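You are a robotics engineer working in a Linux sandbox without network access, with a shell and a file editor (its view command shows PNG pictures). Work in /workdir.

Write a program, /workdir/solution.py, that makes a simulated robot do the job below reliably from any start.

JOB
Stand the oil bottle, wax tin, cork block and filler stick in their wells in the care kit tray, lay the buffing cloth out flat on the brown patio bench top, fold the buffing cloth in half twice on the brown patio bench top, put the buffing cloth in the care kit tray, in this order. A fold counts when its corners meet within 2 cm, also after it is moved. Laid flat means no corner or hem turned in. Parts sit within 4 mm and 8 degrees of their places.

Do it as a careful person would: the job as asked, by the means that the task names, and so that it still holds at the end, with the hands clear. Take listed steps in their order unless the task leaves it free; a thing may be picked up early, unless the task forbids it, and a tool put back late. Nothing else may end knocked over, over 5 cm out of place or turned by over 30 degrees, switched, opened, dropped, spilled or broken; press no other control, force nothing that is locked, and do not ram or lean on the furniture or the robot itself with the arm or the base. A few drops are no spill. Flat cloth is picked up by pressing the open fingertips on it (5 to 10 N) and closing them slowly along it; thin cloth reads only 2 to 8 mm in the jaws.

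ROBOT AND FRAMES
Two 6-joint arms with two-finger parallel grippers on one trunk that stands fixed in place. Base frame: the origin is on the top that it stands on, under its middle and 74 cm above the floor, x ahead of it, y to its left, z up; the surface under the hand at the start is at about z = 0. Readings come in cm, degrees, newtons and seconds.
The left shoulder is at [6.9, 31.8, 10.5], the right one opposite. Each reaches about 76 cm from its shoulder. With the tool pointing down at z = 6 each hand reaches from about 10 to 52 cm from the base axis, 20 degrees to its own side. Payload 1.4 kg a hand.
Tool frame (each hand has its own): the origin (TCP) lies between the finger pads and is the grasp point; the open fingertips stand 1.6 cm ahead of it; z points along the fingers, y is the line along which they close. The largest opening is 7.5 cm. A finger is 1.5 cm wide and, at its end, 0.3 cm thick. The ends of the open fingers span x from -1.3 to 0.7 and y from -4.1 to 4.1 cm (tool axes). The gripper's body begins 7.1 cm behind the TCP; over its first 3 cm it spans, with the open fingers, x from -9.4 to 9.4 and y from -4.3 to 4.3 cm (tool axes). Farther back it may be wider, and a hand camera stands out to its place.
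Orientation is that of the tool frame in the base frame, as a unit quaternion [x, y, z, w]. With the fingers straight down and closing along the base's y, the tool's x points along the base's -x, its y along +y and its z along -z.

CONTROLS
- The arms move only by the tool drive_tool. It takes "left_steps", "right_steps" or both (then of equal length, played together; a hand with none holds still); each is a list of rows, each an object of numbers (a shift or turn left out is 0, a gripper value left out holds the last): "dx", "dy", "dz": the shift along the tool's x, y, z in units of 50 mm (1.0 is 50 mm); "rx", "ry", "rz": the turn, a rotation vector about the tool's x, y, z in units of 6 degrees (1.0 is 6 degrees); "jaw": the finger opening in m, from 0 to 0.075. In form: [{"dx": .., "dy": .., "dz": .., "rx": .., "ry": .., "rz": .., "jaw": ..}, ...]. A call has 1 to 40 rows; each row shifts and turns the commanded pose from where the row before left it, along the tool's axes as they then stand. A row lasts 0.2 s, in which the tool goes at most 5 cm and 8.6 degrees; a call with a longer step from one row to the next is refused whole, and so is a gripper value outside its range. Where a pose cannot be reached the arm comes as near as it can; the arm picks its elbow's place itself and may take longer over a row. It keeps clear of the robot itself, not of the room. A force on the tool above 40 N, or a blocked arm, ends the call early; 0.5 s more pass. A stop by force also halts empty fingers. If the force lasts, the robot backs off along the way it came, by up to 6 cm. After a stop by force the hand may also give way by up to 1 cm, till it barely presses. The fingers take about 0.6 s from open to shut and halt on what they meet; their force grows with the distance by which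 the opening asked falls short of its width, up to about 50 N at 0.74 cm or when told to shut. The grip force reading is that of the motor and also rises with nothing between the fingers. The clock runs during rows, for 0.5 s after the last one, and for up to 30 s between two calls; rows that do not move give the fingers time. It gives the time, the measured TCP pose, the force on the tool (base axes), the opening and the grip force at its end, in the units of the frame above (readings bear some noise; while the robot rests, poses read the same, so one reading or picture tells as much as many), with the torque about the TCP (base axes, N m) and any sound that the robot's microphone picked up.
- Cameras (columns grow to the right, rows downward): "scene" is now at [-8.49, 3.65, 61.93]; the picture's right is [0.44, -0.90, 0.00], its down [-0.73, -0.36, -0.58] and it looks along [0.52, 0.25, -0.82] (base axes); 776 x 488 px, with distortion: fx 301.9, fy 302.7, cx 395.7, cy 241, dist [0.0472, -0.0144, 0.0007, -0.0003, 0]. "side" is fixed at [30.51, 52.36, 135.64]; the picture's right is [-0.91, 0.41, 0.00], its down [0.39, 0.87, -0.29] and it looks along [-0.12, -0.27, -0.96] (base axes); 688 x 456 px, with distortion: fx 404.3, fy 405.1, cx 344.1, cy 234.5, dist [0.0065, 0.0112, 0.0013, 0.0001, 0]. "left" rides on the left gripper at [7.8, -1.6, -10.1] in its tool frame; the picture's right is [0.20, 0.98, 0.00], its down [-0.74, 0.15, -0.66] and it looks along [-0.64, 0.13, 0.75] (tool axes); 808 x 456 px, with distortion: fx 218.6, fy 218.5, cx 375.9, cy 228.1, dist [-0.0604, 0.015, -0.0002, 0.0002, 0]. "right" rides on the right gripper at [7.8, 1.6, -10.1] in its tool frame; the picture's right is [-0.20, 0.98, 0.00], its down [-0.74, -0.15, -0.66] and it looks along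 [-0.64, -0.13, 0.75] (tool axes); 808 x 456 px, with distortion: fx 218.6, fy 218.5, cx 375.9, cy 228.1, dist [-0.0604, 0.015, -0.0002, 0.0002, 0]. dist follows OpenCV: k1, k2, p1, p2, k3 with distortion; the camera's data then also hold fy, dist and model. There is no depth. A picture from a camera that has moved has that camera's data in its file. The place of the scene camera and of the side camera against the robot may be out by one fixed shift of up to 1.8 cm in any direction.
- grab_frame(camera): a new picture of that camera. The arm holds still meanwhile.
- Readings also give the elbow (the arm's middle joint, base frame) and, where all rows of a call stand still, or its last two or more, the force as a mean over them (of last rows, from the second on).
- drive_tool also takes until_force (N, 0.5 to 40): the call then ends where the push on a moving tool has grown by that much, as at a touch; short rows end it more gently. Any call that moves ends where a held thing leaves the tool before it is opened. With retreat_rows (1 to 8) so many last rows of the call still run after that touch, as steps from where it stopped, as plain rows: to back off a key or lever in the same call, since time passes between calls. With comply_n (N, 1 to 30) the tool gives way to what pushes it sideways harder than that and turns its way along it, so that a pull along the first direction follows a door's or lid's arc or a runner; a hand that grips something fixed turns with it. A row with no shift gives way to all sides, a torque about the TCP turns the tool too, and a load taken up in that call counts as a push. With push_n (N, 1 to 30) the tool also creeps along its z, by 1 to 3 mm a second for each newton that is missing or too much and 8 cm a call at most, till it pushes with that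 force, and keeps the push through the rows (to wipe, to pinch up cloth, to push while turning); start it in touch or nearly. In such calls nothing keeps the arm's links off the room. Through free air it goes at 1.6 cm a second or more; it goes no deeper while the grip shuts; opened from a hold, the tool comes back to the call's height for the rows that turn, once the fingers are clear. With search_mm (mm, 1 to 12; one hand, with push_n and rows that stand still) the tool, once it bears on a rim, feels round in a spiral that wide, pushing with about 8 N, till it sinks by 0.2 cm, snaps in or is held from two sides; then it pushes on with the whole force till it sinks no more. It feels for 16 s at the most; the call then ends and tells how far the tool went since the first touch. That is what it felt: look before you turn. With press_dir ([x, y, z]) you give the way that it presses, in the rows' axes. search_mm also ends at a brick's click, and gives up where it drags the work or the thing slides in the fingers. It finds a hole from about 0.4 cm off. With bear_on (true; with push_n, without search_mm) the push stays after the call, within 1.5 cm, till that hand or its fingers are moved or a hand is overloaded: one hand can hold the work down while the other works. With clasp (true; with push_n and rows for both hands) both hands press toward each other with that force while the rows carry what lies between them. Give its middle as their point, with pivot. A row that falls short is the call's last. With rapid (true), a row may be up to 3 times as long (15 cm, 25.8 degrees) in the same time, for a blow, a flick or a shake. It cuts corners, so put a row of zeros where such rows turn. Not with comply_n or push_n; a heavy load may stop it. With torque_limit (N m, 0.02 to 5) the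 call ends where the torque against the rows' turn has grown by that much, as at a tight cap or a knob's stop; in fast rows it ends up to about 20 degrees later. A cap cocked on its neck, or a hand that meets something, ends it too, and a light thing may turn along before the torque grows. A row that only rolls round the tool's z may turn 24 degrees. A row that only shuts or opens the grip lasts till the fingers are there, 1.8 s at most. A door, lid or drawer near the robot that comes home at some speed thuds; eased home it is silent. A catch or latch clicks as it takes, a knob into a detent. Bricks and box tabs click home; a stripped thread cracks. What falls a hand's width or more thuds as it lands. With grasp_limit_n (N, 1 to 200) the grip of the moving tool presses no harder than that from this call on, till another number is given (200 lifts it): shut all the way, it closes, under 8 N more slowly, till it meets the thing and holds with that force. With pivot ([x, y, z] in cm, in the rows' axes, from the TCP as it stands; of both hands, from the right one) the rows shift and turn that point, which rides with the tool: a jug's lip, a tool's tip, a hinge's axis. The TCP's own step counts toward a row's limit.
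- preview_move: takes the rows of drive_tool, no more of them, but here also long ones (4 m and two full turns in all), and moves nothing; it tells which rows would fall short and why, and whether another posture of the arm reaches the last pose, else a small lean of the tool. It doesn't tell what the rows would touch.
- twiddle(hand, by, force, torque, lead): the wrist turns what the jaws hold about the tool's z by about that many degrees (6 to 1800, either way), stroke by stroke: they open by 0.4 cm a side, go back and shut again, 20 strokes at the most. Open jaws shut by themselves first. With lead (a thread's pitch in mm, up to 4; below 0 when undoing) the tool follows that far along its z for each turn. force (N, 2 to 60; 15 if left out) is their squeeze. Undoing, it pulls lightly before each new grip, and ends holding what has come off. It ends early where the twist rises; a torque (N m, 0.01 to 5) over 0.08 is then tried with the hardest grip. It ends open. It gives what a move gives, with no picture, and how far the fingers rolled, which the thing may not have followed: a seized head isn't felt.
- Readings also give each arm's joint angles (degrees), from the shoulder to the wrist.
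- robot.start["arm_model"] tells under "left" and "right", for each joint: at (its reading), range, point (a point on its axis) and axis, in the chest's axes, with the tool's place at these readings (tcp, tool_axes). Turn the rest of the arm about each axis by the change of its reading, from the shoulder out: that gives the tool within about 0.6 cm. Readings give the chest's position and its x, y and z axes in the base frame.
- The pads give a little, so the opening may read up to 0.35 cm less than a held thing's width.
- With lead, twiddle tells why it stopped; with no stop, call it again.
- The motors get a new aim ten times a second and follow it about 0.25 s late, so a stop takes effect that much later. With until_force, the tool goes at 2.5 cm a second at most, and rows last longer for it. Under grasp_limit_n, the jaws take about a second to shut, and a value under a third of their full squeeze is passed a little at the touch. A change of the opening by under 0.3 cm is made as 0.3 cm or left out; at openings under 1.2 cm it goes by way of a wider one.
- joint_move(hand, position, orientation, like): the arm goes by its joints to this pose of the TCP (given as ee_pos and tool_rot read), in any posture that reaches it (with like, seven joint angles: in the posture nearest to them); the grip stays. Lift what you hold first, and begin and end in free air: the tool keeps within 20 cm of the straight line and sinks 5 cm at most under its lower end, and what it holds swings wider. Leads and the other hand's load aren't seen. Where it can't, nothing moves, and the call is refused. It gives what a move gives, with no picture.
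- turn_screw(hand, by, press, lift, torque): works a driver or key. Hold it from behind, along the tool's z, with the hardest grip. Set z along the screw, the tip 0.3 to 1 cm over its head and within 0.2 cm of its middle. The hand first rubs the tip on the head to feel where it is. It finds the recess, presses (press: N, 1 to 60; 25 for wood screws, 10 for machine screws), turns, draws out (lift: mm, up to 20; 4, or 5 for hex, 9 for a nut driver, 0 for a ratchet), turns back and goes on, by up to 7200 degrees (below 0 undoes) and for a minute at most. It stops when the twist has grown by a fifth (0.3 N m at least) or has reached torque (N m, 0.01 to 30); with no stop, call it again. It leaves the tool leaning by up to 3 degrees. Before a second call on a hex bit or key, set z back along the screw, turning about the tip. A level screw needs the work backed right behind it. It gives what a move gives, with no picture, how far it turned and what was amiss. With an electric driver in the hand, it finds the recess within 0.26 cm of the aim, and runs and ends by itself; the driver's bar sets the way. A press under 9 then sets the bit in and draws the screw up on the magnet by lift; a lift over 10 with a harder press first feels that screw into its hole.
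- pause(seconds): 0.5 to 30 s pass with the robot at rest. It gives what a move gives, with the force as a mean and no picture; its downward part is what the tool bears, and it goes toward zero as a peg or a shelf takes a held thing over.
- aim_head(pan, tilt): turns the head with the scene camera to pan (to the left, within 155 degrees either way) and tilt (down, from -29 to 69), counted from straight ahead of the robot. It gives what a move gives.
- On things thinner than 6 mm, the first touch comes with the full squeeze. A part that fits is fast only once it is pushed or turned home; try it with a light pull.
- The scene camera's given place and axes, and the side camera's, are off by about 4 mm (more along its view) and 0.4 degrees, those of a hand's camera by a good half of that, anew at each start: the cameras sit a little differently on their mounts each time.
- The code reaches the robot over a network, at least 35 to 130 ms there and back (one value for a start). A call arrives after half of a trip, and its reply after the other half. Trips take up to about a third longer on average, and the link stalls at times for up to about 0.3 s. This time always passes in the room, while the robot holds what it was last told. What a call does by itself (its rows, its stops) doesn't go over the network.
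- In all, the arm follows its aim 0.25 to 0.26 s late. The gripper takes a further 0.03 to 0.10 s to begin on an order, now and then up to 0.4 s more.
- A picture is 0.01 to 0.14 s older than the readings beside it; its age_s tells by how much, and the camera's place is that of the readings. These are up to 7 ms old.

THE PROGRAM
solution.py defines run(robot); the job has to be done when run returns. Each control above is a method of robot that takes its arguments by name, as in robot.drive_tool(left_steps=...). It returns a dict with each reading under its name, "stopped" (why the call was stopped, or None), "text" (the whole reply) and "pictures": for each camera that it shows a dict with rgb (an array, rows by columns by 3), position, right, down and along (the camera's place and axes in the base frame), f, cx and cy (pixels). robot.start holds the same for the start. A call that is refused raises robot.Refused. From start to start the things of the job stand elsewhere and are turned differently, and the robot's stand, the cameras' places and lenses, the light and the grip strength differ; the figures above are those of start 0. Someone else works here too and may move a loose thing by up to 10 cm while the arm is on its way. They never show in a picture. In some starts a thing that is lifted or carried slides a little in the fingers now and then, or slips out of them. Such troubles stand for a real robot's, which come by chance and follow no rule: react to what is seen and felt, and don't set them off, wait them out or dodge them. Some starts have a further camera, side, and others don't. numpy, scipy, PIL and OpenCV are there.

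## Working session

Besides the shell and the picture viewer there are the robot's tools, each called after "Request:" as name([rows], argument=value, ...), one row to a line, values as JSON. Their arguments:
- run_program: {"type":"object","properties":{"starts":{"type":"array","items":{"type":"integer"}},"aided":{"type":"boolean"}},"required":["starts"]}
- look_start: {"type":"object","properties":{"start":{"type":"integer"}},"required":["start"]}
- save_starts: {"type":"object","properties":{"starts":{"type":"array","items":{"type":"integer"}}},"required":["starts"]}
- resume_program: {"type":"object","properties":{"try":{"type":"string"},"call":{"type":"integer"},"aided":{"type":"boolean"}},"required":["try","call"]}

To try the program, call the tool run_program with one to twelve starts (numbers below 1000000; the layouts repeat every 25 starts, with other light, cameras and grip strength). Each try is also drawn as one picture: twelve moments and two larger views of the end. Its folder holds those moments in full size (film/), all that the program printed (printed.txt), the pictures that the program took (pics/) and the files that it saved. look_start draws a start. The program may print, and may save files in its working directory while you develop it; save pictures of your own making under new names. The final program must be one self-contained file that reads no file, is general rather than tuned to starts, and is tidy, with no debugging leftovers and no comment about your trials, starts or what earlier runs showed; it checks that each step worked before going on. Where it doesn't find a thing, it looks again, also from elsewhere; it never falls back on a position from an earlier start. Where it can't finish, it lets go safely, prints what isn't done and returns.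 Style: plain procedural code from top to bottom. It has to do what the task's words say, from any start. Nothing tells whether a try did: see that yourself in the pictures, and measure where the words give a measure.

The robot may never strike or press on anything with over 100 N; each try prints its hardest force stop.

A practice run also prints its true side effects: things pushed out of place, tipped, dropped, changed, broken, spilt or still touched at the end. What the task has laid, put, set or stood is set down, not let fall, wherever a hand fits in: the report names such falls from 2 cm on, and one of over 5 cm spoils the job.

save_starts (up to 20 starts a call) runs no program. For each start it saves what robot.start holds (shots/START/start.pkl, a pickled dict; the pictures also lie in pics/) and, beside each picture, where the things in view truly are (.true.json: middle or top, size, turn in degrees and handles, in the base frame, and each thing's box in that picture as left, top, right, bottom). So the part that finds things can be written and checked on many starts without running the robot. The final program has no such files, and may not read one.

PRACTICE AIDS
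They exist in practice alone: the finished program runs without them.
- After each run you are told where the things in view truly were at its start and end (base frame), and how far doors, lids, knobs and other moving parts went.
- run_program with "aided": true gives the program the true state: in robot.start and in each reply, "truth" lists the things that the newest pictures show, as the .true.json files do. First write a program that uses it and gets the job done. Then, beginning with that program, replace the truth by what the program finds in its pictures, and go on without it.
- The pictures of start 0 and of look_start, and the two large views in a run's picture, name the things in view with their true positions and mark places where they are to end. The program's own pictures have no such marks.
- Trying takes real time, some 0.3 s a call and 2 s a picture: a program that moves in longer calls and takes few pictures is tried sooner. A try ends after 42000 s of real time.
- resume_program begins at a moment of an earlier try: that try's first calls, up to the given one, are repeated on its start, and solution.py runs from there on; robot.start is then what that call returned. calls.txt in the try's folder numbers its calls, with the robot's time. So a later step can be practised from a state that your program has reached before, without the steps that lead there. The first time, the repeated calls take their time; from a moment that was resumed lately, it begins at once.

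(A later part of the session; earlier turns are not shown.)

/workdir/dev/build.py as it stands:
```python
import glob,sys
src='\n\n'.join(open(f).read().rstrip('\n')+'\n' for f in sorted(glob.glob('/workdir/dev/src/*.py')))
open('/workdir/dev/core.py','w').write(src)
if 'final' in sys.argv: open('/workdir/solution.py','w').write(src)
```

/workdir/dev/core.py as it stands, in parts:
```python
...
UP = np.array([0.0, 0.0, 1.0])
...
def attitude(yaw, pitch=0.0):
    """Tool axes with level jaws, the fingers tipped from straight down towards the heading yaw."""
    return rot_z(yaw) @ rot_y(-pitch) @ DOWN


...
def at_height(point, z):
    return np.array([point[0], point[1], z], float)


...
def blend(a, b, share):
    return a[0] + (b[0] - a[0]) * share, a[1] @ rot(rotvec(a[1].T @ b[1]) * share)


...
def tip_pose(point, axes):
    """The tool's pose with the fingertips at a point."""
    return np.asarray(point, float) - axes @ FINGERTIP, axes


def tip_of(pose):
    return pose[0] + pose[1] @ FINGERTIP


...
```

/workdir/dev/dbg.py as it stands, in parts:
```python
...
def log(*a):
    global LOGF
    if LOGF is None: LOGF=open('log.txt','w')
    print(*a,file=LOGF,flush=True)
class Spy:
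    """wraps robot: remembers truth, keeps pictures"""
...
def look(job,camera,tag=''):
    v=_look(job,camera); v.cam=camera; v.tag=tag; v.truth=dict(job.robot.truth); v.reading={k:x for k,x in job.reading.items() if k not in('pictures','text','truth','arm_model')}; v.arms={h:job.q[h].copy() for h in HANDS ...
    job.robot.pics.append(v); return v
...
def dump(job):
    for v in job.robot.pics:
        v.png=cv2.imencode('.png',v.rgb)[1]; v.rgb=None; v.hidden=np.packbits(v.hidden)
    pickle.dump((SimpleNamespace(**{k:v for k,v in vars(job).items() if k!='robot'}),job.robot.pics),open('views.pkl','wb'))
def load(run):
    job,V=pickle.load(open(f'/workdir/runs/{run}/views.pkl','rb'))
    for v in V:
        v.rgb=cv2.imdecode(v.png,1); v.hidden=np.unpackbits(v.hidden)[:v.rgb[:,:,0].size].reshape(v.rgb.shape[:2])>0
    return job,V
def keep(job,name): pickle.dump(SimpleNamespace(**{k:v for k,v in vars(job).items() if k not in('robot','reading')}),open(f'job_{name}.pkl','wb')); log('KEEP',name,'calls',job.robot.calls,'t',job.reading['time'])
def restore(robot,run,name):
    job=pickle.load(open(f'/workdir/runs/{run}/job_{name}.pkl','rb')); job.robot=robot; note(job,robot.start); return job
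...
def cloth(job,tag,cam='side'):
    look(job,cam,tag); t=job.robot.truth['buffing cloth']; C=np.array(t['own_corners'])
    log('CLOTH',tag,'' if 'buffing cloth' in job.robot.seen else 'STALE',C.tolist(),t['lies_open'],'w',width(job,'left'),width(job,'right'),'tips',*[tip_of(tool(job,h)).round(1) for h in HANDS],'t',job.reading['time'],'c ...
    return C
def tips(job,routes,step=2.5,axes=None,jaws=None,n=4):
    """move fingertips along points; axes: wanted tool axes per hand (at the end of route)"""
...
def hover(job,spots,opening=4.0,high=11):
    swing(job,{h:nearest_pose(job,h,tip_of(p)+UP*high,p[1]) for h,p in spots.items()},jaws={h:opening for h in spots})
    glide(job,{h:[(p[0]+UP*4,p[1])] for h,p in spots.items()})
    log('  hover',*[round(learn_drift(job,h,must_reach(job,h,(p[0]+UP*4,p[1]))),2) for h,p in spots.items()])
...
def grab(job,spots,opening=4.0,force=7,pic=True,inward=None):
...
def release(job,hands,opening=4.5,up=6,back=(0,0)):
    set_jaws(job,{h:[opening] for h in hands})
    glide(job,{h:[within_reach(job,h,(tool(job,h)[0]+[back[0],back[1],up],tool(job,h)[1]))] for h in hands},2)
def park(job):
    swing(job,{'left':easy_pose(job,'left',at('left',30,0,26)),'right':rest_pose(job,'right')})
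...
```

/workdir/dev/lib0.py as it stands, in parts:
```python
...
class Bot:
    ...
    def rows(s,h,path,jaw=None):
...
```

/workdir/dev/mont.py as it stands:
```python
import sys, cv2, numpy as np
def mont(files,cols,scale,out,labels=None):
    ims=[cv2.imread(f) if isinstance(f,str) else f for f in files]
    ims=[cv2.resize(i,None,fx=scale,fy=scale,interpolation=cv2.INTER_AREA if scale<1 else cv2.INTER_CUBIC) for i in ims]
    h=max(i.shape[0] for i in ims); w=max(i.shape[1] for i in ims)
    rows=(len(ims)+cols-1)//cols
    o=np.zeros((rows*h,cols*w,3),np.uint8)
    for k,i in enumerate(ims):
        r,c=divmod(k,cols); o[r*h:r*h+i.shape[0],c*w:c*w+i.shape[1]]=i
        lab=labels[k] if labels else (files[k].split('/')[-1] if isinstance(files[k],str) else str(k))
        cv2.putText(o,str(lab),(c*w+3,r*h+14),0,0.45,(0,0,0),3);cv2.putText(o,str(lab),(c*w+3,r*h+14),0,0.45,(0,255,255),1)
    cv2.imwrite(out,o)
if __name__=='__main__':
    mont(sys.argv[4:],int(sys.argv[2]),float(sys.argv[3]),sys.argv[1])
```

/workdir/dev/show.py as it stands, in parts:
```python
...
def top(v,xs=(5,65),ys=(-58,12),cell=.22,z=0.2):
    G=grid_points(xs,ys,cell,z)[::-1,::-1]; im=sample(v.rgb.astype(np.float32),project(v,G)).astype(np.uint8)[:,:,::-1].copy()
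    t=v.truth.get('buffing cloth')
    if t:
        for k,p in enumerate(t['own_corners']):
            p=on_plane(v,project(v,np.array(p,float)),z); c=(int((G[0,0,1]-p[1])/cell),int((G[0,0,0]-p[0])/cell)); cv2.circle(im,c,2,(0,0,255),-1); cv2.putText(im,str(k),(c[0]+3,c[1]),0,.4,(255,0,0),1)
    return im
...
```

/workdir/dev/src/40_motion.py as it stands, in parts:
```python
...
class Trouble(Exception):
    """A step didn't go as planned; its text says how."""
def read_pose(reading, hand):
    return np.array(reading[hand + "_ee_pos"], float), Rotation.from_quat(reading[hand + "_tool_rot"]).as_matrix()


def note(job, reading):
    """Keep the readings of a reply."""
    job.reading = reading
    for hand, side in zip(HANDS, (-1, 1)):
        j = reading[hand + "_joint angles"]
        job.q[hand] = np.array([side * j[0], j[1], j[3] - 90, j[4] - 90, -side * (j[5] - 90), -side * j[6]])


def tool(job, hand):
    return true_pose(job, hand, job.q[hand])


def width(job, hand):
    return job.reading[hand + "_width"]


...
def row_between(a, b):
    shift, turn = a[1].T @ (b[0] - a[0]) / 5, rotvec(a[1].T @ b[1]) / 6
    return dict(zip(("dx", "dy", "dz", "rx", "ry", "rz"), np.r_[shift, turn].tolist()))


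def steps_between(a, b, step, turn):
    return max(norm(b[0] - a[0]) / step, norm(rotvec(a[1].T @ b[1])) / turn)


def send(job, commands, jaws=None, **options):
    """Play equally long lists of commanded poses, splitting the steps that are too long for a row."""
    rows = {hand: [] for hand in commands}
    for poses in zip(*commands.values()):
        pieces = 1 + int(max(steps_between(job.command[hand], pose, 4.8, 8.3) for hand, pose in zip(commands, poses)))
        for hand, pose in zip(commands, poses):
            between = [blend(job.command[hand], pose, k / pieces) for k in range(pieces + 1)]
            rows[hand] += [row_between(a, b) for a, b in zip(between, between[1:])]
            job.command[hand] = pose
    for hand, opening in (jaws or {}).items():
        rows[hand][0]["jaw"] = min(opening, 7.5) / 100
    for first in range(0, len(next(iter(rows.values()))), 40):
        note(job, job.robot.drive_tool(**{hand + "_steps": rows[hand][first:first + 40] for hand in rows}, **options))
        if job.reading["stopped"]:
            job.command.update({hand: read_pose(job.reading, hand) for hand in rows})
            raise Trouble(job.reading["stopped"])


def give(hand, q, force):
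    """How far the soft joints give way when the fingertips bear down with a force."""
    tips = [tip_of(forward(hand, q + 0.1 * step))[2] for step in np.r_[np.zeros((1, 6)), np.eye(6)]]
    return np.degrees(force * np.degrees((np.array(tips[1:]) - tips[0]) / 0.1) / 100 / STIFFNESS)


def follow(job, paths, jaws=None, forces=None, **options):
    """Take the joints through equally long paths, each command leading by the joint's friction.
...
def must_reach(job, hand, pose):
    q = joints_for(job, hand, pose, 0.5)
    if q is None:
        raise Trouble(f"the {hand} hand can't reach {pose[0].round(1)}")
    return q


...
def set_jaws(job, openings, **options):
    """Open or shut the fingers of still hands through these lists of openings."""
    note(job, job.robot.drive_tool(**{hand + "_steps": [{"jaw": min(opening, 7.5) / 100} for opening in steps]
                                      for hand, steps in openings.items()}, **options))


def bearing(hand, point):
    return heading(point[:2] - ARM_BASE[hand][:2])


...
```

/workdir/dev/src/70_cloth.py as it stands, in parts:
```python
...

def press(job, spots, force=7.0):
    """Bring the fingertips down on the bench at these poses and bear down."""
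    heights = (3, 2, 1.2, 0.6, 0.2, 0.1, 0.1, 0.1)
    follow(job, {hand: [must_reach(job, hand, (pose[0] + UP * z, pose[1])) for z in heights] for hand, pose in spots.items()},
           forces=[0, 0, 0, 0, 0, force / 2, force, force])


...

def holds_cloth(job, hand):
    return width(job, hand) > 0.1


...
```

Request:
resume_program(try="020_start46", call=119, aided=true)

```text
start 46: the program ran to its end; ended at 248 s after 21 calls; force stops 0; side effects: none; picture: runs/021_start46/film.png
truly, at the start (base frame, cm): worktop oil bottle middle [52.4, 38.5, 5.2], turned -26.0 degrees; wax tin middle [58.3, 8.0, 1.9], turned -71.0 degrees; cork block middle [56.2, 18.0, 1.9], turned 177.0 degrees; filler stick middle [44.3, 40.6, 3.4], turned -152.0 degrees; buffing cloth middle [3.2, 60.0, 2.0], its own corners [[16.9, 63.7, 0.3], [3.6, 64.4, 0.1], [-10.0, 63.0, -1.0], [-1.7, 50.4, 0.1]], 24% lying open; brown patio bench top top [27.0, -15.0, 0.0], turned -90.0 degrees; care kit tray top [28.6, 17.0, 0.6], turned -90.0 degrees; care kit tray middle [32.5, 17.0, 1.8], turned 90.0 degrees
truly, at the end (base frame, cm): worktop oil bottle middle [52.4, 38.5, 5.2], turned -26.0 degrees; wax tin middle [58.3, 8.0, 1.9], turned -71.0 degrees; cork block middle [56.2, 18.0, 1.9], turned 177.0 degrees; filler stick middle [44.3, 40.6, 3.4], turned -152.0 degrees; buffing cloth middle [31.3, -17.6, 0.4], its own corners [[39.3, 0.0, 0.1], [39.4, -34.6, 0.9], [37.7, -34.4, 0.1], [36.6, -2.3, 0.1]], 48% lying open; brown patio bench top top [27.0, -15.0, 0.0], turned -90.0 degrees; care kit tray top [28.6, 17.0, 0.6], turned -90.0 degrees; care kit carton middle [4.5, -61.0, 5.5], turned 96.0 degrees; care kit tray middle [32.5, 17.0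, 1.8], turned 90.0 degrees
```

```bash
cd /workdir; cat runs/021_start46/log.txt; python3 dev/show.py 021 shut,up,laid,held,flat 6 1.0
```

```text
CLOTH   [[59.8, -2.6, 0.1], [56.4, -32.3, 0.2], [24.3, -34.0, 0.1], [25.2, 0.9, 1.2]] 0.87 w 4.54 4.54 tips [36.4 29.8 24.7] [ 16.5 -58.8  22.4] t 211.9 calls 1
  hover 0.45 0.32
pinch left [42.6 -1.6  0. ] off [-0.11 -0.07  0.42] w 0.27 [1.2, -2.9, 13.0]
pinch right [ 41.8 -32.2   0. ] off [-0.25  0.25 -0.23] w 0.23 [-0.3, 0.7, 9.6]
  miss [-0.3 -0.2 -0.6] [-0.2  0.2 -0.5]
CLOTH up  [[46.5, -1.2, 4.3], [46.0, -36.4, 5.8], [43.5, -36.4, 4.6], [40.8, -3.5, 5.1]] 0.14 w 0.26 0.21 tips [45.7 -3.2 20.4] [ 45.8 -33.3  20.5] t 233.1 calls 9
CLOTH up  [[46.6, -1.2, 4.3], [46.1, -36.4, 5.8], [43.5, -36.4, 4.7], [41.0, -3.7, 5.0]] 0.14 w 0.26 0.21 tips [45.7 -3.2 20.4] [ 45.8 -33.3  20.5] t 233.1 calls 10
KEEP up calls 10 t 233.1
  miss [ 0.   0.  -0.4] [0.2 0.3 0.1]
CLOTH laid  [[39.3, 0.0, 0.1], [39.4, -34.6, 1.0], [37.7, -34.4, 0.1], [36.6, -2.3, 0.1]] 0.46 w 0.26 0.21 tips [24.  -3.   2.1] [ 24.2 -33.2   2.6] t 237.6 calls 14
CLOTH flat  [[39.3, 0.0, 0.1], [39.4, -34.6, 0.9], [37.7, -34.4, 0.1], [36.6, -2.3, 0.1]] 0.48 w 4.51 4.49 tips [36.5 29.8 24.3] [ 16.5 -58.7  22.1] t 247.7 calls 20
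CLOTH flat  [[39.3, 0.0, 0.1], [39.4, -34.6, 0.9], [37.7, -34.4, 0.1], [36.6, -2.3, 0.1]] 0.48 w 4.51 4.49 tips [36.5 29.8 24.3] [ 16.5 -58.7  22.1] t 247.7 calls 21
KEEP half calls 21 t 247.7
```

View /workdir/dev/m1.png

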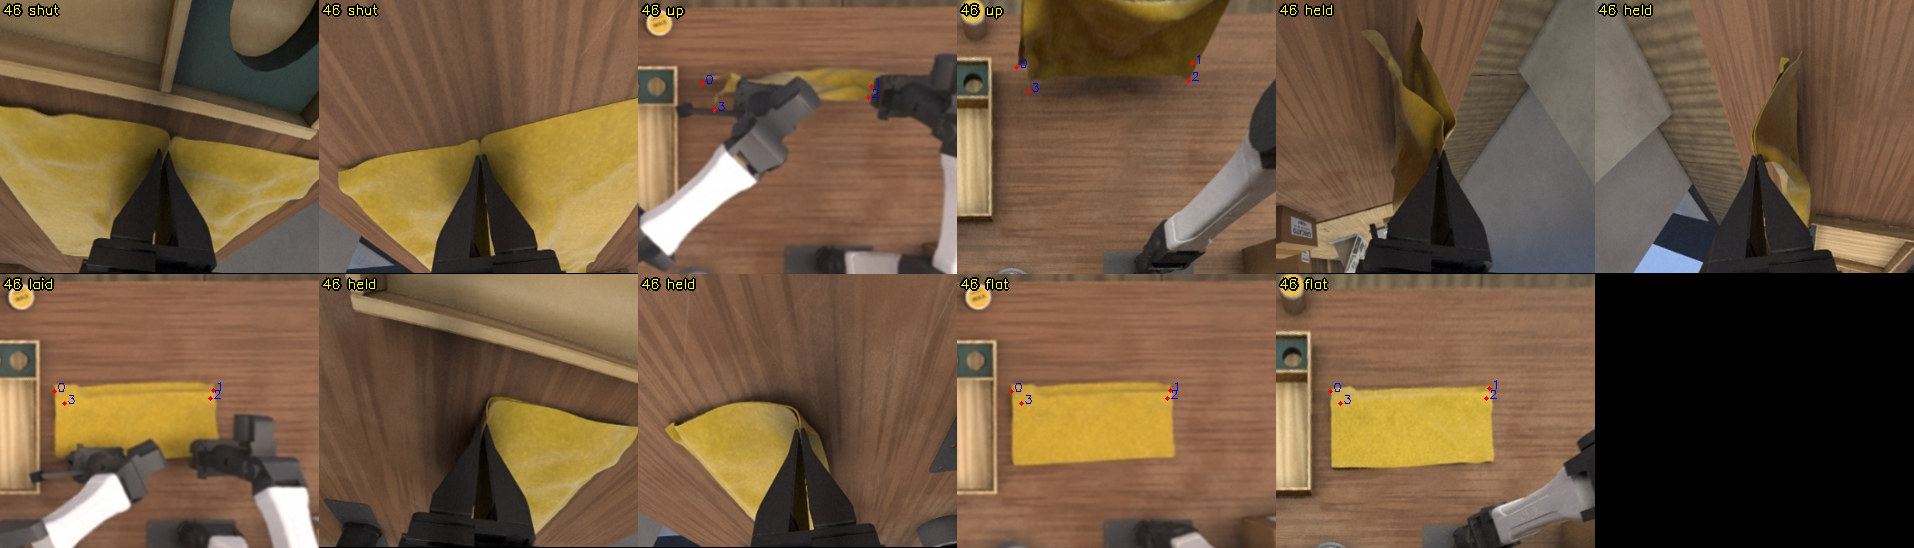

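```bash
cd /workdir; cat > dev/t17.py <<'E'
import sys; sys.path.insert(0,'/workdir/dev')
from dbg import *
from show import top
job,V=load('021_start46')
a=top(V[-1],(18,44),(-39,5),.055)
H=[v for v in V if v.tag=='held']
b=[cv2.resize(v.rgb[0:260,240:500,::-1],(a.shape[0],)*2,interpolation=cv2.INTER_CUBIC) for v in H[:2]]
cv2.imwrite('dev/m2.png',np.hstack([a]+b))
print(V[-1].truth['buffing cloth'])
E
python3 dev/t17.py
```

```text
{'name': 'buffing cloth', 'centre': [31.3, -17.6, 0.4], 'corners': [[39.4, -34.6, 0.9], [39.3, 0.0, 0.1], [21.8, -0.2, 1.1], [23.3, -35.4, 0.5]], 'top_z': 2.0, 'own_corners': [[39.3, 0.0, 0.1], [39.4, -34.6, 0.9], [37.7, -34.4, 0.1], [36.6, -2.3, 0.1]], 'lies_open': 0.48}
```

View /workdir/dev/m2.png

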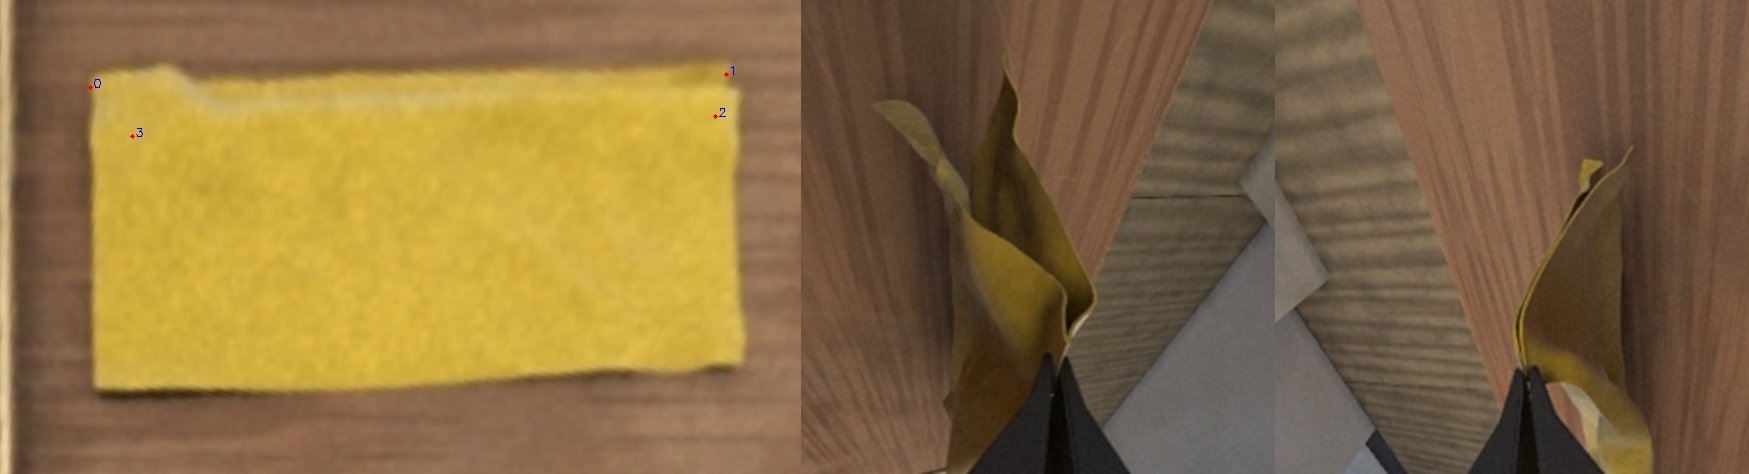

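```bash
cd /workdir
cat > solution.py <<'E'
import sys; sys.path.insert(0,'/workdir/dev')
from dbg import *
def run(robot):
    job=restore(Spy(robot),'021_start46','half')
    try:
        h='right'; D=attitude(0,5)
        grab(job,{h:tip_pose((31,-17.6,0),D)},4.5,8); cloth(job,'')
        tips(job,{h:[(31,-17.6,6)]},2,D); look(job,h,'held'); cloth(job,'')
        tips(job,{h:[(32,-17.6,14),(34,-12,21)]},2,D); cloth(job,'up'); cloth(job,'up','scene'); keep(job,'up')
        look(job,h,'held')
        tips(job,{h:[(34,-13,17.5),(34,-26,13.5),(34,-36,7),(34,-42,2.5)]},2,D); cloth(job,'laid')
        look(job,h,'held')
        release(job,[h])
        park(job); cloth(job,'flat'); cloth(job,'flat','scene'); keep(job,'quarter')
    except Trouble as e: log('TROUBLE',e)
    finally: dump(job)
E
```

```text
(no output)
```

Request:
resume_program(try="021_start46", call=140, aided=true)

```text
start 46: the program ran to its end; ended at 275 s after 21 calls; force stops 0; side effects: none; picture: runs/022_start46/film.png
truly, at the start (base frame, cm): worktop oil bottle middle [52.4, 38.5, 5.2], turned -26.0 degrees; wax tin middle [58.3, 8.0, 1.9], turned -71.0 degrees; cork block middle [56.2, 18.0, 1.9], turned 177.0 degrees; filler stick middle [44.3, 40.6, 3.4], turned -152.0 degrees; buffing cloth middle [3.2, 60.0, 2.0], its own corners [[16.9, 63.7, 0.3], [3.6, 64.4, 0.1], [-10.0, 63.0, -1.0], [-1.7, 50.4, 0.1]], 24% lying open; brown patio bench top top [27.0, -15.0, 0.0], turned -90.0 degrees; care kit tray top [28.6, 17.0, 0.6], turned -90.0 degrees; care kit tray middle [32.5, 17.0, 1.8], turned 90.0 degrees
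truly, at the end (base frame, cm): worktop oil bottle middle [52.4, 38.5, 5.2], turned -26.0 degrees; wax tin middle [58.3, 8.0, 1.9], turned -71.0 degrees; cork block middle [56.2, 18.0, 1.9], turned 177.0 degrees; filler stick middle [44.3, 40.6, 3.4], turned -152.0 degrees; buffing cloth middle [31.3, -17.5, 0.5], its own corners [[39.2, -0.9, 0.1], [39.0, -33.8, 0.7], [37.6, -33.9, 0.1], [36.6, -2.5, 0.1]], 46% lying open; brown patio bench top top [27.0, -15.0, 0.0], turned -90.0 degrees; care kit tray top [28.6, 17.0, 0.6], turned -90.0 degrees; care kit carton middle [4.5, -61.0, 5.5], turned 96.0 degrees; care kit tray middle [32.5, 17.0, 1.8], turned 90.0 degrees
```

```bash
cd /workdir; cat runs/022_start46/log.txt; python3 dev/show.py 022 shut,up,laid,held,flat 5 1.2
```

```text
  hover 0.15
STOPPED drive_tool stopped in row 3 (right hand): the held thing left the tool; the commanded pose is now the measured one
pinch right [ 31.  -17.6   0. ] off [-0.07 -0.12 -0.12] w 2.19 [-0.2, -0.5, 4.0]
CLOTH   [[39.1, -1.0, 0.1], [39.0, -33.8, 0.7], [37.6, -33.9, 0.1], [36.6, -2.6, 0.1]] 0.45 w 4.51 2.19 tips [36.6 29.8 24.4] [ 31.  -17.7  -0.1] t 257.5 calls 6
  miss [0.3 0.3 1.6]
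CLOTH   [[39.2, -0.9, 0.1], [39.0, -33.8, 0.7], [37.6, -33.9, 0.1], [36.6, -2.5, 0.1]] 0.46 w 4.51 2.21 tips [36.6 29.8 24.4] [ 31.3 -17.2   7.6] t 259.6 calls 9
  miss [-0.2 -0.1  1.8]
CLOTH up  [[39.2, -0.9, 0.1], [39.0, -33.8, 0.7], [37.6, -33.9, 0.1], [36.6, -2.5, 0.1]] 0.46 w 4.51 2.21 tips [36.6 29.8 24.4] [ 33.8 -12.1  22.8] t 262.4 calls 11
CLOTH up  [[39.2, -0.9, 0.1], [39.0, -33.8, 0.7], [37.6, -33.9, 0.1], [36.6, -2.5, 0.1]] 0.46 w 4.51 2.21 tips [36.6 29.8 24.4] [ 33.8 -12.1  22.8] t 262.4 calls 12
KEEP up calls 12 t 262.4
  miss [0.3 0.5 1. ]
CLOTH laid  [[39.2, -0.9, 0.1], [39.0, -33.8, 0.7], [37.6, -33.9, 0.1], [36.6, -2.5, 0.1]] 0.46 w 4.51 2.21 tips [36.6 29.8 24.4] [ 34.3 -41.5   3.5] t 267.9 calls 15
CLOTH flat  [[39.2, -0.9, 0.1], [39.0, -33.8, 0.7], [37.6, -33.9, 0.1], [36.6, -2.5, 0.1]] 0.46 w 4.51 4.5 tips [36.8 29.7 23.7] [ 16.2 -59.3  22.9] t 274.4 calls 20
CLOTH flat  [[39.2, -0.9, 0.1], [39.0, -33.8, 0.7], [37.6, -33.9, 0.1], [36.6, -2.5, 0.1]] 0.46 w 4.51 4.5 tips [36.8 29.7 23.7] [ 16.2 -59.3  22.9] t 274.4 calls 21
KEEP quarter calls 21 t 274.4
```

View /workdir/dev/m1.png

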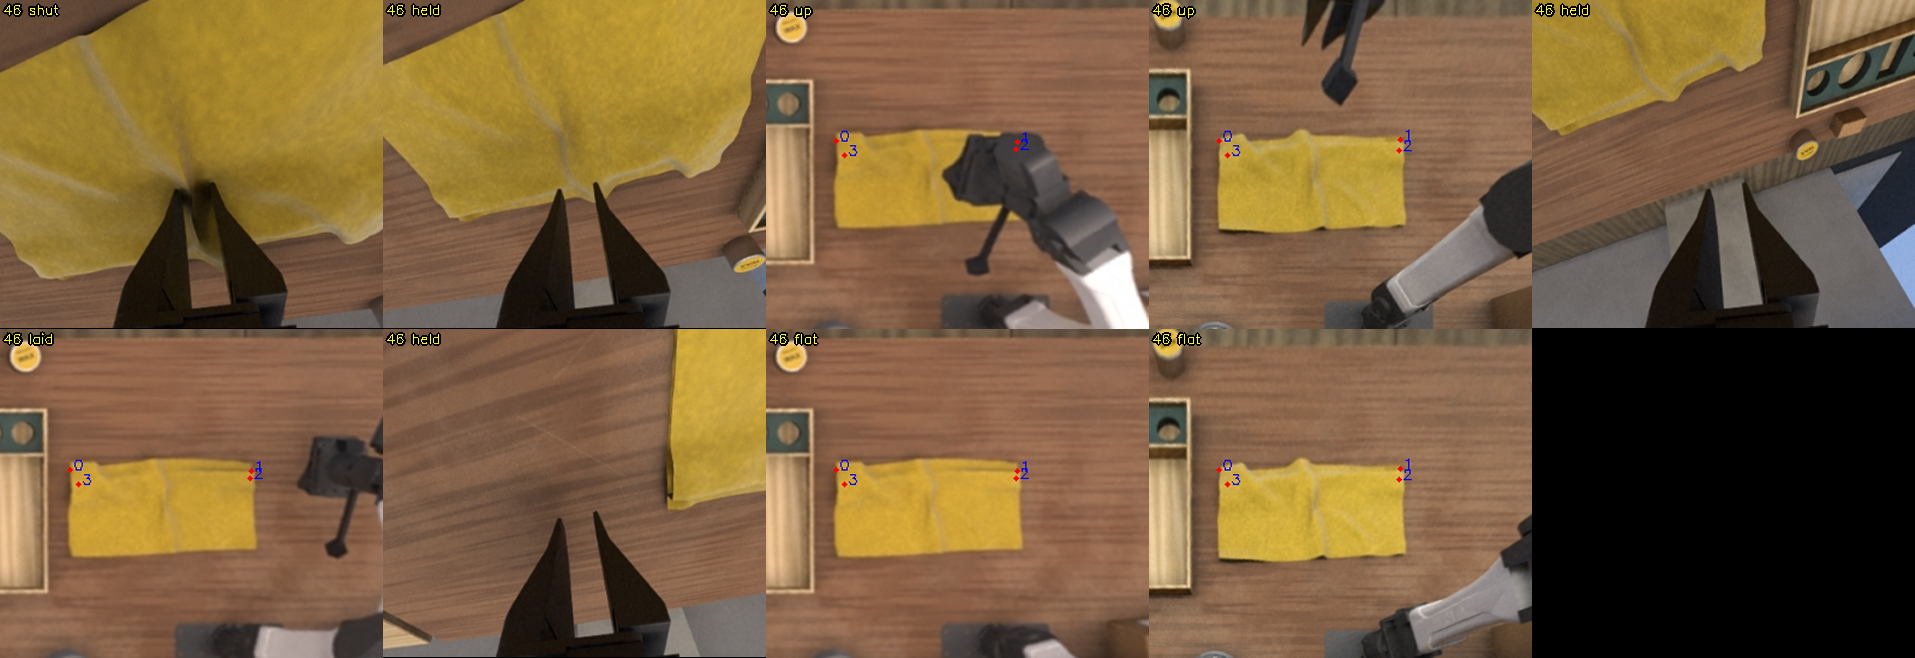

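```bash
cd /workdir; python3 - <<'E'
p='dev/src/70_cloth.py'; s=open(p).read()
a=s.index('def press('); b=s.index('def holds_cloth(')
s=s[:a]+'''def press(job, spots, force, heights=(3, 2, 1.2, 0.6, 0.2)):
    """Bring the fingertips down on the bench at these poses and bear down."""
    follow(job, {hand: [must_reach(job, hand, (pose[0] + UP * z, pose[1])) for z in (*heights, 0.1, 0.1, 0.1)]
                 for hand, pose in spots.items()}, forces=[0] * len(heights) + [force / 2, force, force])


def pinch(job, spots, opening=4.0, force=7.0):
    """Press the open fingertips on the cloth at these poses and close them along it."""
    press(job, spots, force)
    for _ in range(4):
        try:
            return set_jaws(job, {hand: [*np.linspace(min(opening, width(job, hand)), 1.3, 5)[1:], 0]
                                  if width(job, hand) > 1.7 else [0] * 5 for hand in spots})
        except Trouble:
            press(job, spots, force, ())


'''+s[b:]
open(p,'w').write(s)
p='dev/src/40_motion.py'; s=open(p).read()
a=s.index('    for first in range(0, len(next('); b=s.index('def give(')
s=s[:a]+'''    for first in range(0, len(next(iter(rows.values()))), 40):
        drive(job, {hand: rows[hand][first:first + 40] for hand in rows}, **options)


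'''+s[b:]
s=s.replace('def send(','''def drive(job, rows, **options):
    """Play rows; a call that ends early leaves the arms commanded to where they are."""
    note(job, job.robot.drive_tool(**{hand + "_steps": steps for hand, steps in rows.items()}, **options))
    if job.reading["stopped"]:
        job.command.update({hand: read_pose(job.reading, hand) for hand in rows})
        raise Trouble(job.reading["stopped"])


def send(''')
a=s.index('    note(job, job.robot.drive_tool(**{hand + "_steps": [{"jaw"'); b=s.index('def bearing(')
s=s[:a]+'''    drive(job, {hand: [{"jaw": min(opening, 7.5) / 100} for opening in steps] for hand, steps in openings.items()}, **options)


'''+s[b:]
open(p,'w').write(s)
E
python3 dev/build.py
```

```text
(no output)
```

Request:
resume_program(try="021_start46", call=140, aided=true)

```text
start 46: the program ran to its end; ended at 278 s after 23 calls; force stops 0; side effects: none; picture: runs/023_start46/film.png
truly, at the start (base frame, cm): worktop oil bottle middle [52.4, 38.5, 5.2], turned -26.0 degrees; wax tin middle [58.3, 8.0, 1.9], turned -71.0 degrees; cork block middle [56.2, 18.0, 1.9], turned 177.0 degrees; filler stick middle [44.3, 40.6, 3.4], turned -152.0 degrees; buffing cloth middle [3.2, 60.0, 2.0], its own corners [[16.9, 63.7, 0.3], [3.6, 64.4, 0.1], [-10.0, 63.0, -1.0], [-1.7, 50.4, 0.1]], 24% lying open; brown patio bench top top [27.0, -15.0, 0.0], turned -90.0 degrees; care kit tray top [28.6, 17.0, 0.6], turned -90.0 degrees; care kit tray middle [32.5, 17.0, 1.8], turned 90.0 degrees
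truly, at the end (base frame, cm): worktop oil bottle middle [52.4, 38.5, 5.2], turned -26.0 degrees; wax tin middle [58.3, 8.0, 1.9], turned -71.0 degrees; cork block middle [56.2, 18.0, 1.9], turned 177.0 degrees; filler stick middle [44.3, 40.6, 3.4], turned -152.0 degrees; buffing cloth middle [34.4, -30.3, 1.4], its own corners [[43.2, -26.2, 0.5], [42.1, -27.1, 0.4], [36.9, -30.8, 0.1], [35.4, -14.8, 1.1]], 29% lying open; brown patio bench top top [27.0, -15.0, 0.0], turned -90.0 degrees; care kit tray top [28.6, 17.0, 0.6], turned -90.0 degrees; care kit carton middle [4.5, -61.0, 5.5], turned 96.0 degrees; care kit tray middle [32.5, 17.0, 1.8], turned 90.0 degrees
```

```bash
cd /workdir; cat runs/023_start46/log.txt; python3 dev/show.py 023 shut,up,laid,held,flat 5 1.2
```

```text
  hover 0.15
STOPPED drive_tool stopped in row 3 (right hand): the held thing left the tool; the commanded pose is now the measured one
pinch right [ 31.  -17.6   0. ] off [ 0.   -0.31 -0.19] w 0.2 [-1.3, -0.3, 11.5]
CLOTH   [[39.5, -1.8, 0.1], [38.9, -33.3, 0.7], [37.5, -33.7, 0.1], [36.6, -2.6, 0.1]] 0.44 w 4.51 0.2 tips [36.6 29.8 24.4] [ 31.  -17.9  -0.2] t 261.2 calls 8
  miss [-0.  -0.1 -0.3]
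CLOTH   [[41.3, -3.4, 0.1], [39.6, -31.5, 0.9], [37.2, -33.8, 0.1], [36.7, -2.5, 0.1]] 0.41 w 4.51 0.2 tips [36.6 29.8 24.4] [ 31.  -17.7   5.8] t 263.2 calls 11
  miss [-0.2 -0.2 -0.5]
CLOTH up  [[43.3, -9.3, 6.4], [41.0, -14.1, 5.8], [35.7, -24.1, 1.4], [35.6, -3.1, 0.1]] 0.18 w 4.51 0.2 tips [36.6 29.8 24.4] [ 33.8 -12.2  20.5] t 266.4 calls 13
CLOTH up  [[43.3, -9.3, 6.4], [40.8, -14.0, 5.7], [35.7, -24.1, 1.4], [35.6, -3.1, 0.1]] 0.18 w 4.51 0.2 tips [36.6 29.8 24.4] [ 33.8 -12.2  20.5] t 266.4 calls 14
KEEP up calls 14 t 266.4
  miss [-0.1  0.1 -0. ]
CLOTH laid  [[43.3, -26.3, 0.7], [42.1, -27.2, 0.5], [36.9, -30.8, 0.1], [35.4, -14.8, 1.1]] 0.29 w 4.51 0.2 tips [36.6 29.8 24.4] [ 33.9 -41.9   2.5] t 271.5 calls 17
CLOTH flat  [[43.2, -26.2, 0.5], [42.1, -27.1, 0.4], [36.9, -30.8, 0.1], [35.4, -14.8, 1.1]] 0.29 w 4.51 4.51 tips [36.9 29.7 23.8] [ 16.4 -58.7  22.6] t 278.1 calls 22
CLOTH flat  [[43.2, -26.2, 0.5], [42.1, -27.1, 0.4], [36.9, -30.8, 0.1], [35.4, -14.8, 1.1]] 0.29 w 4.51 4.51 tips [36.9 29.7 23.8] [ 16.4 -58.7  22.6] t 278.1 calls 23
KEEP quarter calls 23 t 278.1
```

View /workdir/dev/m1.png

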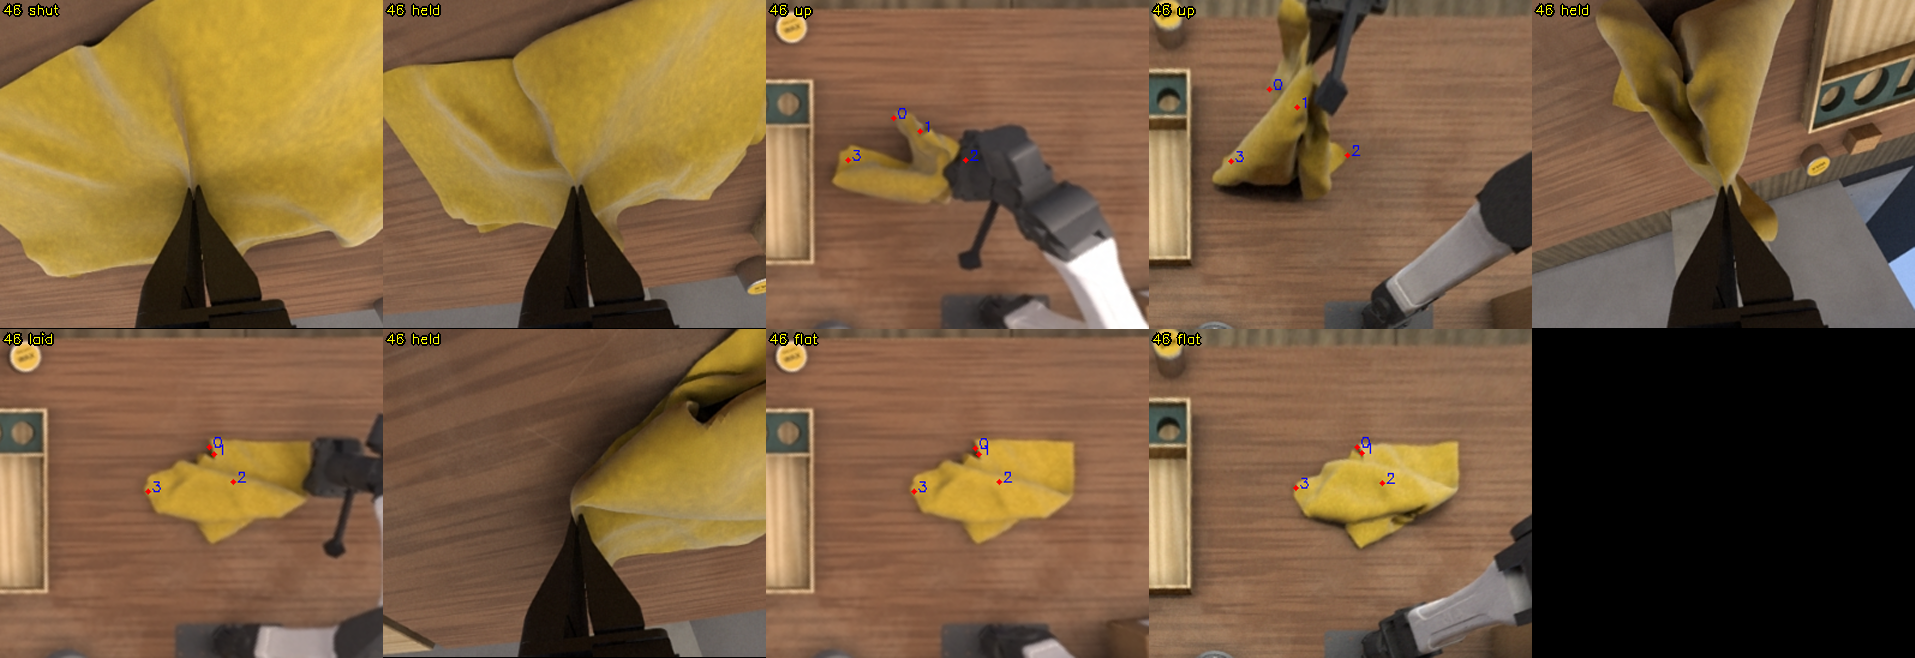

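```bash
cd /workdir; python3 - <<'E'
p='dev/src/40_motion.py'; s=open(p).read()
a=s.index('def send('); b=s.index('    for first in range(0, len(next(')
s=s[:a]+'''def send(job, commands, jaws=None, **options):
    """Play equally long lists of commanded poses, splitting the steps that are too long for a row.

    jaws gives a hand's opening, or a list of openings for its steps.
    """
    rows = {hand: [] for hand in commands}
    openings = {hand: np.atleast_1d(opening) for hand, opening in (jaws or {}).items()}
    for k, poses in enumerate(zip(*commands.values())):
        pieces = 1 + int(max(steps_between(job.command[hand], pose, 4.8, 8.3) for hand, pose in zip(commands, poses)))
        for hand, pose in zip(commands, poses):
            between = [blend(job.command[hand], pose, piece / pieces) for piece in range(pieces + 1)]
            rows[hand] += [row_between(a, b) for a, b in zip(between, between[1:])]
            job.command[hand] = pose
            if k < len(openings.get(hand, ())):
                rows[hand][-pieces]["jaw"] = min(float(openings[hand][k]), 7.5) / 100
'''+s[b:]
open(p,'w').write(s)
E
python3 dev/build.py
cat >> dev/dbg.py <<'E'
def edge_grip(job,h,p,out,axes,inside=3.5,outside=1.2,force=7,rate=.6):
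    """p: point on the edge, out: outward unit vector"""
    p=at_height(p,0); out=at_height(out,0); w0=inside+outside; hold=p-out*inside
    P=lambda w,z=.1: tip_pose(hold+out*w/2+UP*z,axes)
    hover(job,{h:P(w0,0)},w0); press(job,{h:P(w0,0)},force); look(job,h,'open')
    for k in range(4):
        w=min(w0,width(job,h)); ws=[*np.linspace(w,1.3,max(2,int((w-1.3)/rate)+2))[1:],0,0] if w>1.7 else [0,0]
        try: follow(job,{h:[must_reach(job,h,P(max(x,.5))) for x in ws]},{h:ws},[force]*len(ws)); break
        except Trouble: pass
    set_jaws(job,{h:[0]})
    log('edge',h,p,'off',(tip_of(tool(job,h))-tip_of(P(.5))).round(2),'w',width(job,h)); look(job,h,'shut')
E
cat > solution.py <<'E'
import sys; sys.path.insert(0,'/workdir/dev')
from dbg import *
def run(robot):
    job=restore(Spy(robot),'021_start46','half')
    try:
        h='right'
        for p,out,D,ins in (((31,-35.3),(0,-1),attitude(0,5),3.5),((39.3,-17.6),(1,0),attitude(90,5),4.5),((22.3,-17.6),(-1,0),attitude(90,5),3.5)):
            edge_grip(job,h,p,out,D,ins); cloth(job,'')
            t=tip_of(tool(job,h)); o=at_height(out,0)
            try:
                tips(job,{h:[at_height(t,7)-o*1]},1.5,D); look(job,h,'held'); cloth(job,'up','scene')
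                tips(job,{h:[at_height(t,1.5)+o*3]},1.5,D)
            except Trouble as e: log(e)
            release(job,[h]); look(job,h,'left'); cloth(job,'')
        park(job); cloth(job,'flat','scene')
    except Trouble as e: log('TROUBLE',e)
    finally: dump(job)
E
```

```text
(no output)
```

Request:
resume_program(try="021_start46", call=140, aided=true)

```text
start 46: the program ran to its end; ended at 310 s after 50 calls; force stops 0; side effects: none; picture: runs/024_start46/film.png
truly, at the start (base frame, cm): worktop oil bottle middle [52.4, 38.5, 5.2], turned -26.0 degrees; wax tin middle [58.3, 8.0, 1.9], turned -71.0 degrees; cork block middle [56.2, 18.0, 1.9], turned 177.0 degrees; filler stick middle [44.3, 40.6, 3.4], turned -152.0 degrees; buffing cloth middle [3.2, 60.0, 2.0], its own corners [[16.9, 63.7, 0.3], [3.6, 64.4, 0.1], [-10.0, 63.0, -1.0], [-1.7, 50.4, 0.1]], 24% lying open; brown patio bench top top [27.0, -15.0, 0.0], turned -90.0 degrees; care kit tray top [28.6, 17.0, 0.6], turned -90.0 degrees; care kit tray middle [32.5, 17.0, 1.8], turned 90.0 degrees
truly, at the end (base frame, cm): worktop oil bottle middle [52.4, 38.5, 5.2], turned -26.0 degrees; wax tin middle [58.3, 8.0, 1.9], turned -71.0 degrees; cork block middle [56.2, 18.0, 1.9], turned 177.0 degrees; filler stick middle [44.3, 40.6, 3.4], turned -152.0 degrees; buffing cloth middle [33.0, -20.7, 0.6], its own corners [[42.9, -5.3, 0.5], [40.5, -37.3, 0.3], [38.4, -37.2, 0.2], [39.2, -5.7, 0.1]], 45% lying open; brown patio bench top top [27.0, -15.0, 0.0], turned -90.0 degrees; care kit tray top [28.6, 17.0, 0.6], turned -90.0 degrees; care kit carton middle [4.5, -61.0, 5.5], turned 96.0 degrees; care kit tray middle [32.5, 17.0, 1.8], turned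 90.0 degrees
```

```bash
cd /workdir; cut -c1-130 runs/024_start46/log.txt; python3 dev/show.py 024 open,shut,up,left,held 5 1.2
```

```text
  hover 0.05
edge right [ 31.  -35.3   0. ] off [ 0.04 -0.7  -0.29] w 0.33
CLOTH   [[39.0, -0.7, 0.1], [38.3, -35.5, 1.2], [37.9, -34.5, 0.6], [36.9, -2.9, 0.1]] 0.45 w 4.51 0.33 tips [36.5 29.9 24.5] [ 31
  miss [-0.1  0.  -0. ]
CLOTH up  [[38.9, -0.9, 0.1], [38.6, -34.0, 9.6], [38.0, -32.3, 8.3], [37.0, -3.1, 0.1]] 0.43 w 4.51 0.32 tips [36.5 29.9 24.5] [ 
  miss [0.2 0.  0.1]
CLOTH   [[39.8, -3.2, 0.1], [39.2, -38.1, 0.4], [38.3, -37.4, 0.1], [37.8, -5.3, 0.1]] 0.48 w 4.51 4.49 tips [36.5 29.9 24.6] [ 31
  hover 0.29
edge right [ 39.3 -17.6   0. ] off [ 1.19 -0.05 -0.12] w 0.26
CLOTH   [[41.4, -4.1, 0.1], [39.6, -37.8, 0.4], [38.3, -37.4, 0.2], [39.1, -6.2, 0.1]] 0.45 w 4.51 0.26 tips [36.5 30.  24.7] [ 36
  miss [ 0.1 -0.1 -0.2]
CLOTH up  [[41.6, -10.1, 0.1], [40.9, -36.4, 0.7], [38.5, -37.2, 0.3], [39.2, -6.0, 0.1]] 0.41 w 4.51 0.24 tips [36.5 30.  24.8] [
  miss [-0.1 -0.1 -0. ]
CLOTH   [[43.2, -6.1, 0.1], [40.4, -37.4, 0.3], [38.4, -37.3, 0.1], [39.4, -5.7, 0.1]] 0.43 w 4.51 4.42 tips [36.5 30.  24.8] [ 39
  hover 0.28
edge right [ 22.3 -17.6   0. ] off [-0.74  0.02 -0.27] w 0.0
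CLOTH   [[42.9, -5.3, 0.5], [40.5, -37.3, 0.3], [38.4, -37.2, 0.2], [39.2, -5.7, 0.1]] 0.45 w 4.51 0.0 tips [36.5 30.  24.8] [ 24.
  miss [ 0.  -0.  -0.1]
CLOTH up  [[42.9, -5.3, 0.5], [40.5, -37.3, 0.3], [38.4, -37.2, 0.2], [39.2, -5.7, 0.1]] 0.45 w 4.51 0.0 tips [36.5 30.  24.9] [ 2
  miss [0.2 0.1 0.2]
CLOTH   [[42.9, -5.3, 0.5], [40.5, -37.3, 0.3], [38.4, -37.2, 0.2], [39.2, -5.7, 0.1]] 0.45 w 4.51 4.53 tips [36.5 30.  24.9] [ 22
CLOTH flat  [[42.9, -5.3, 0.5], [40.5, -37.3, 0.3], [38.4, -37.2, 0.2], [39.2, -5.7, 0.1]] 0.45 w 4.51 4.53 tips [36.7 29.9 24.5] 
```

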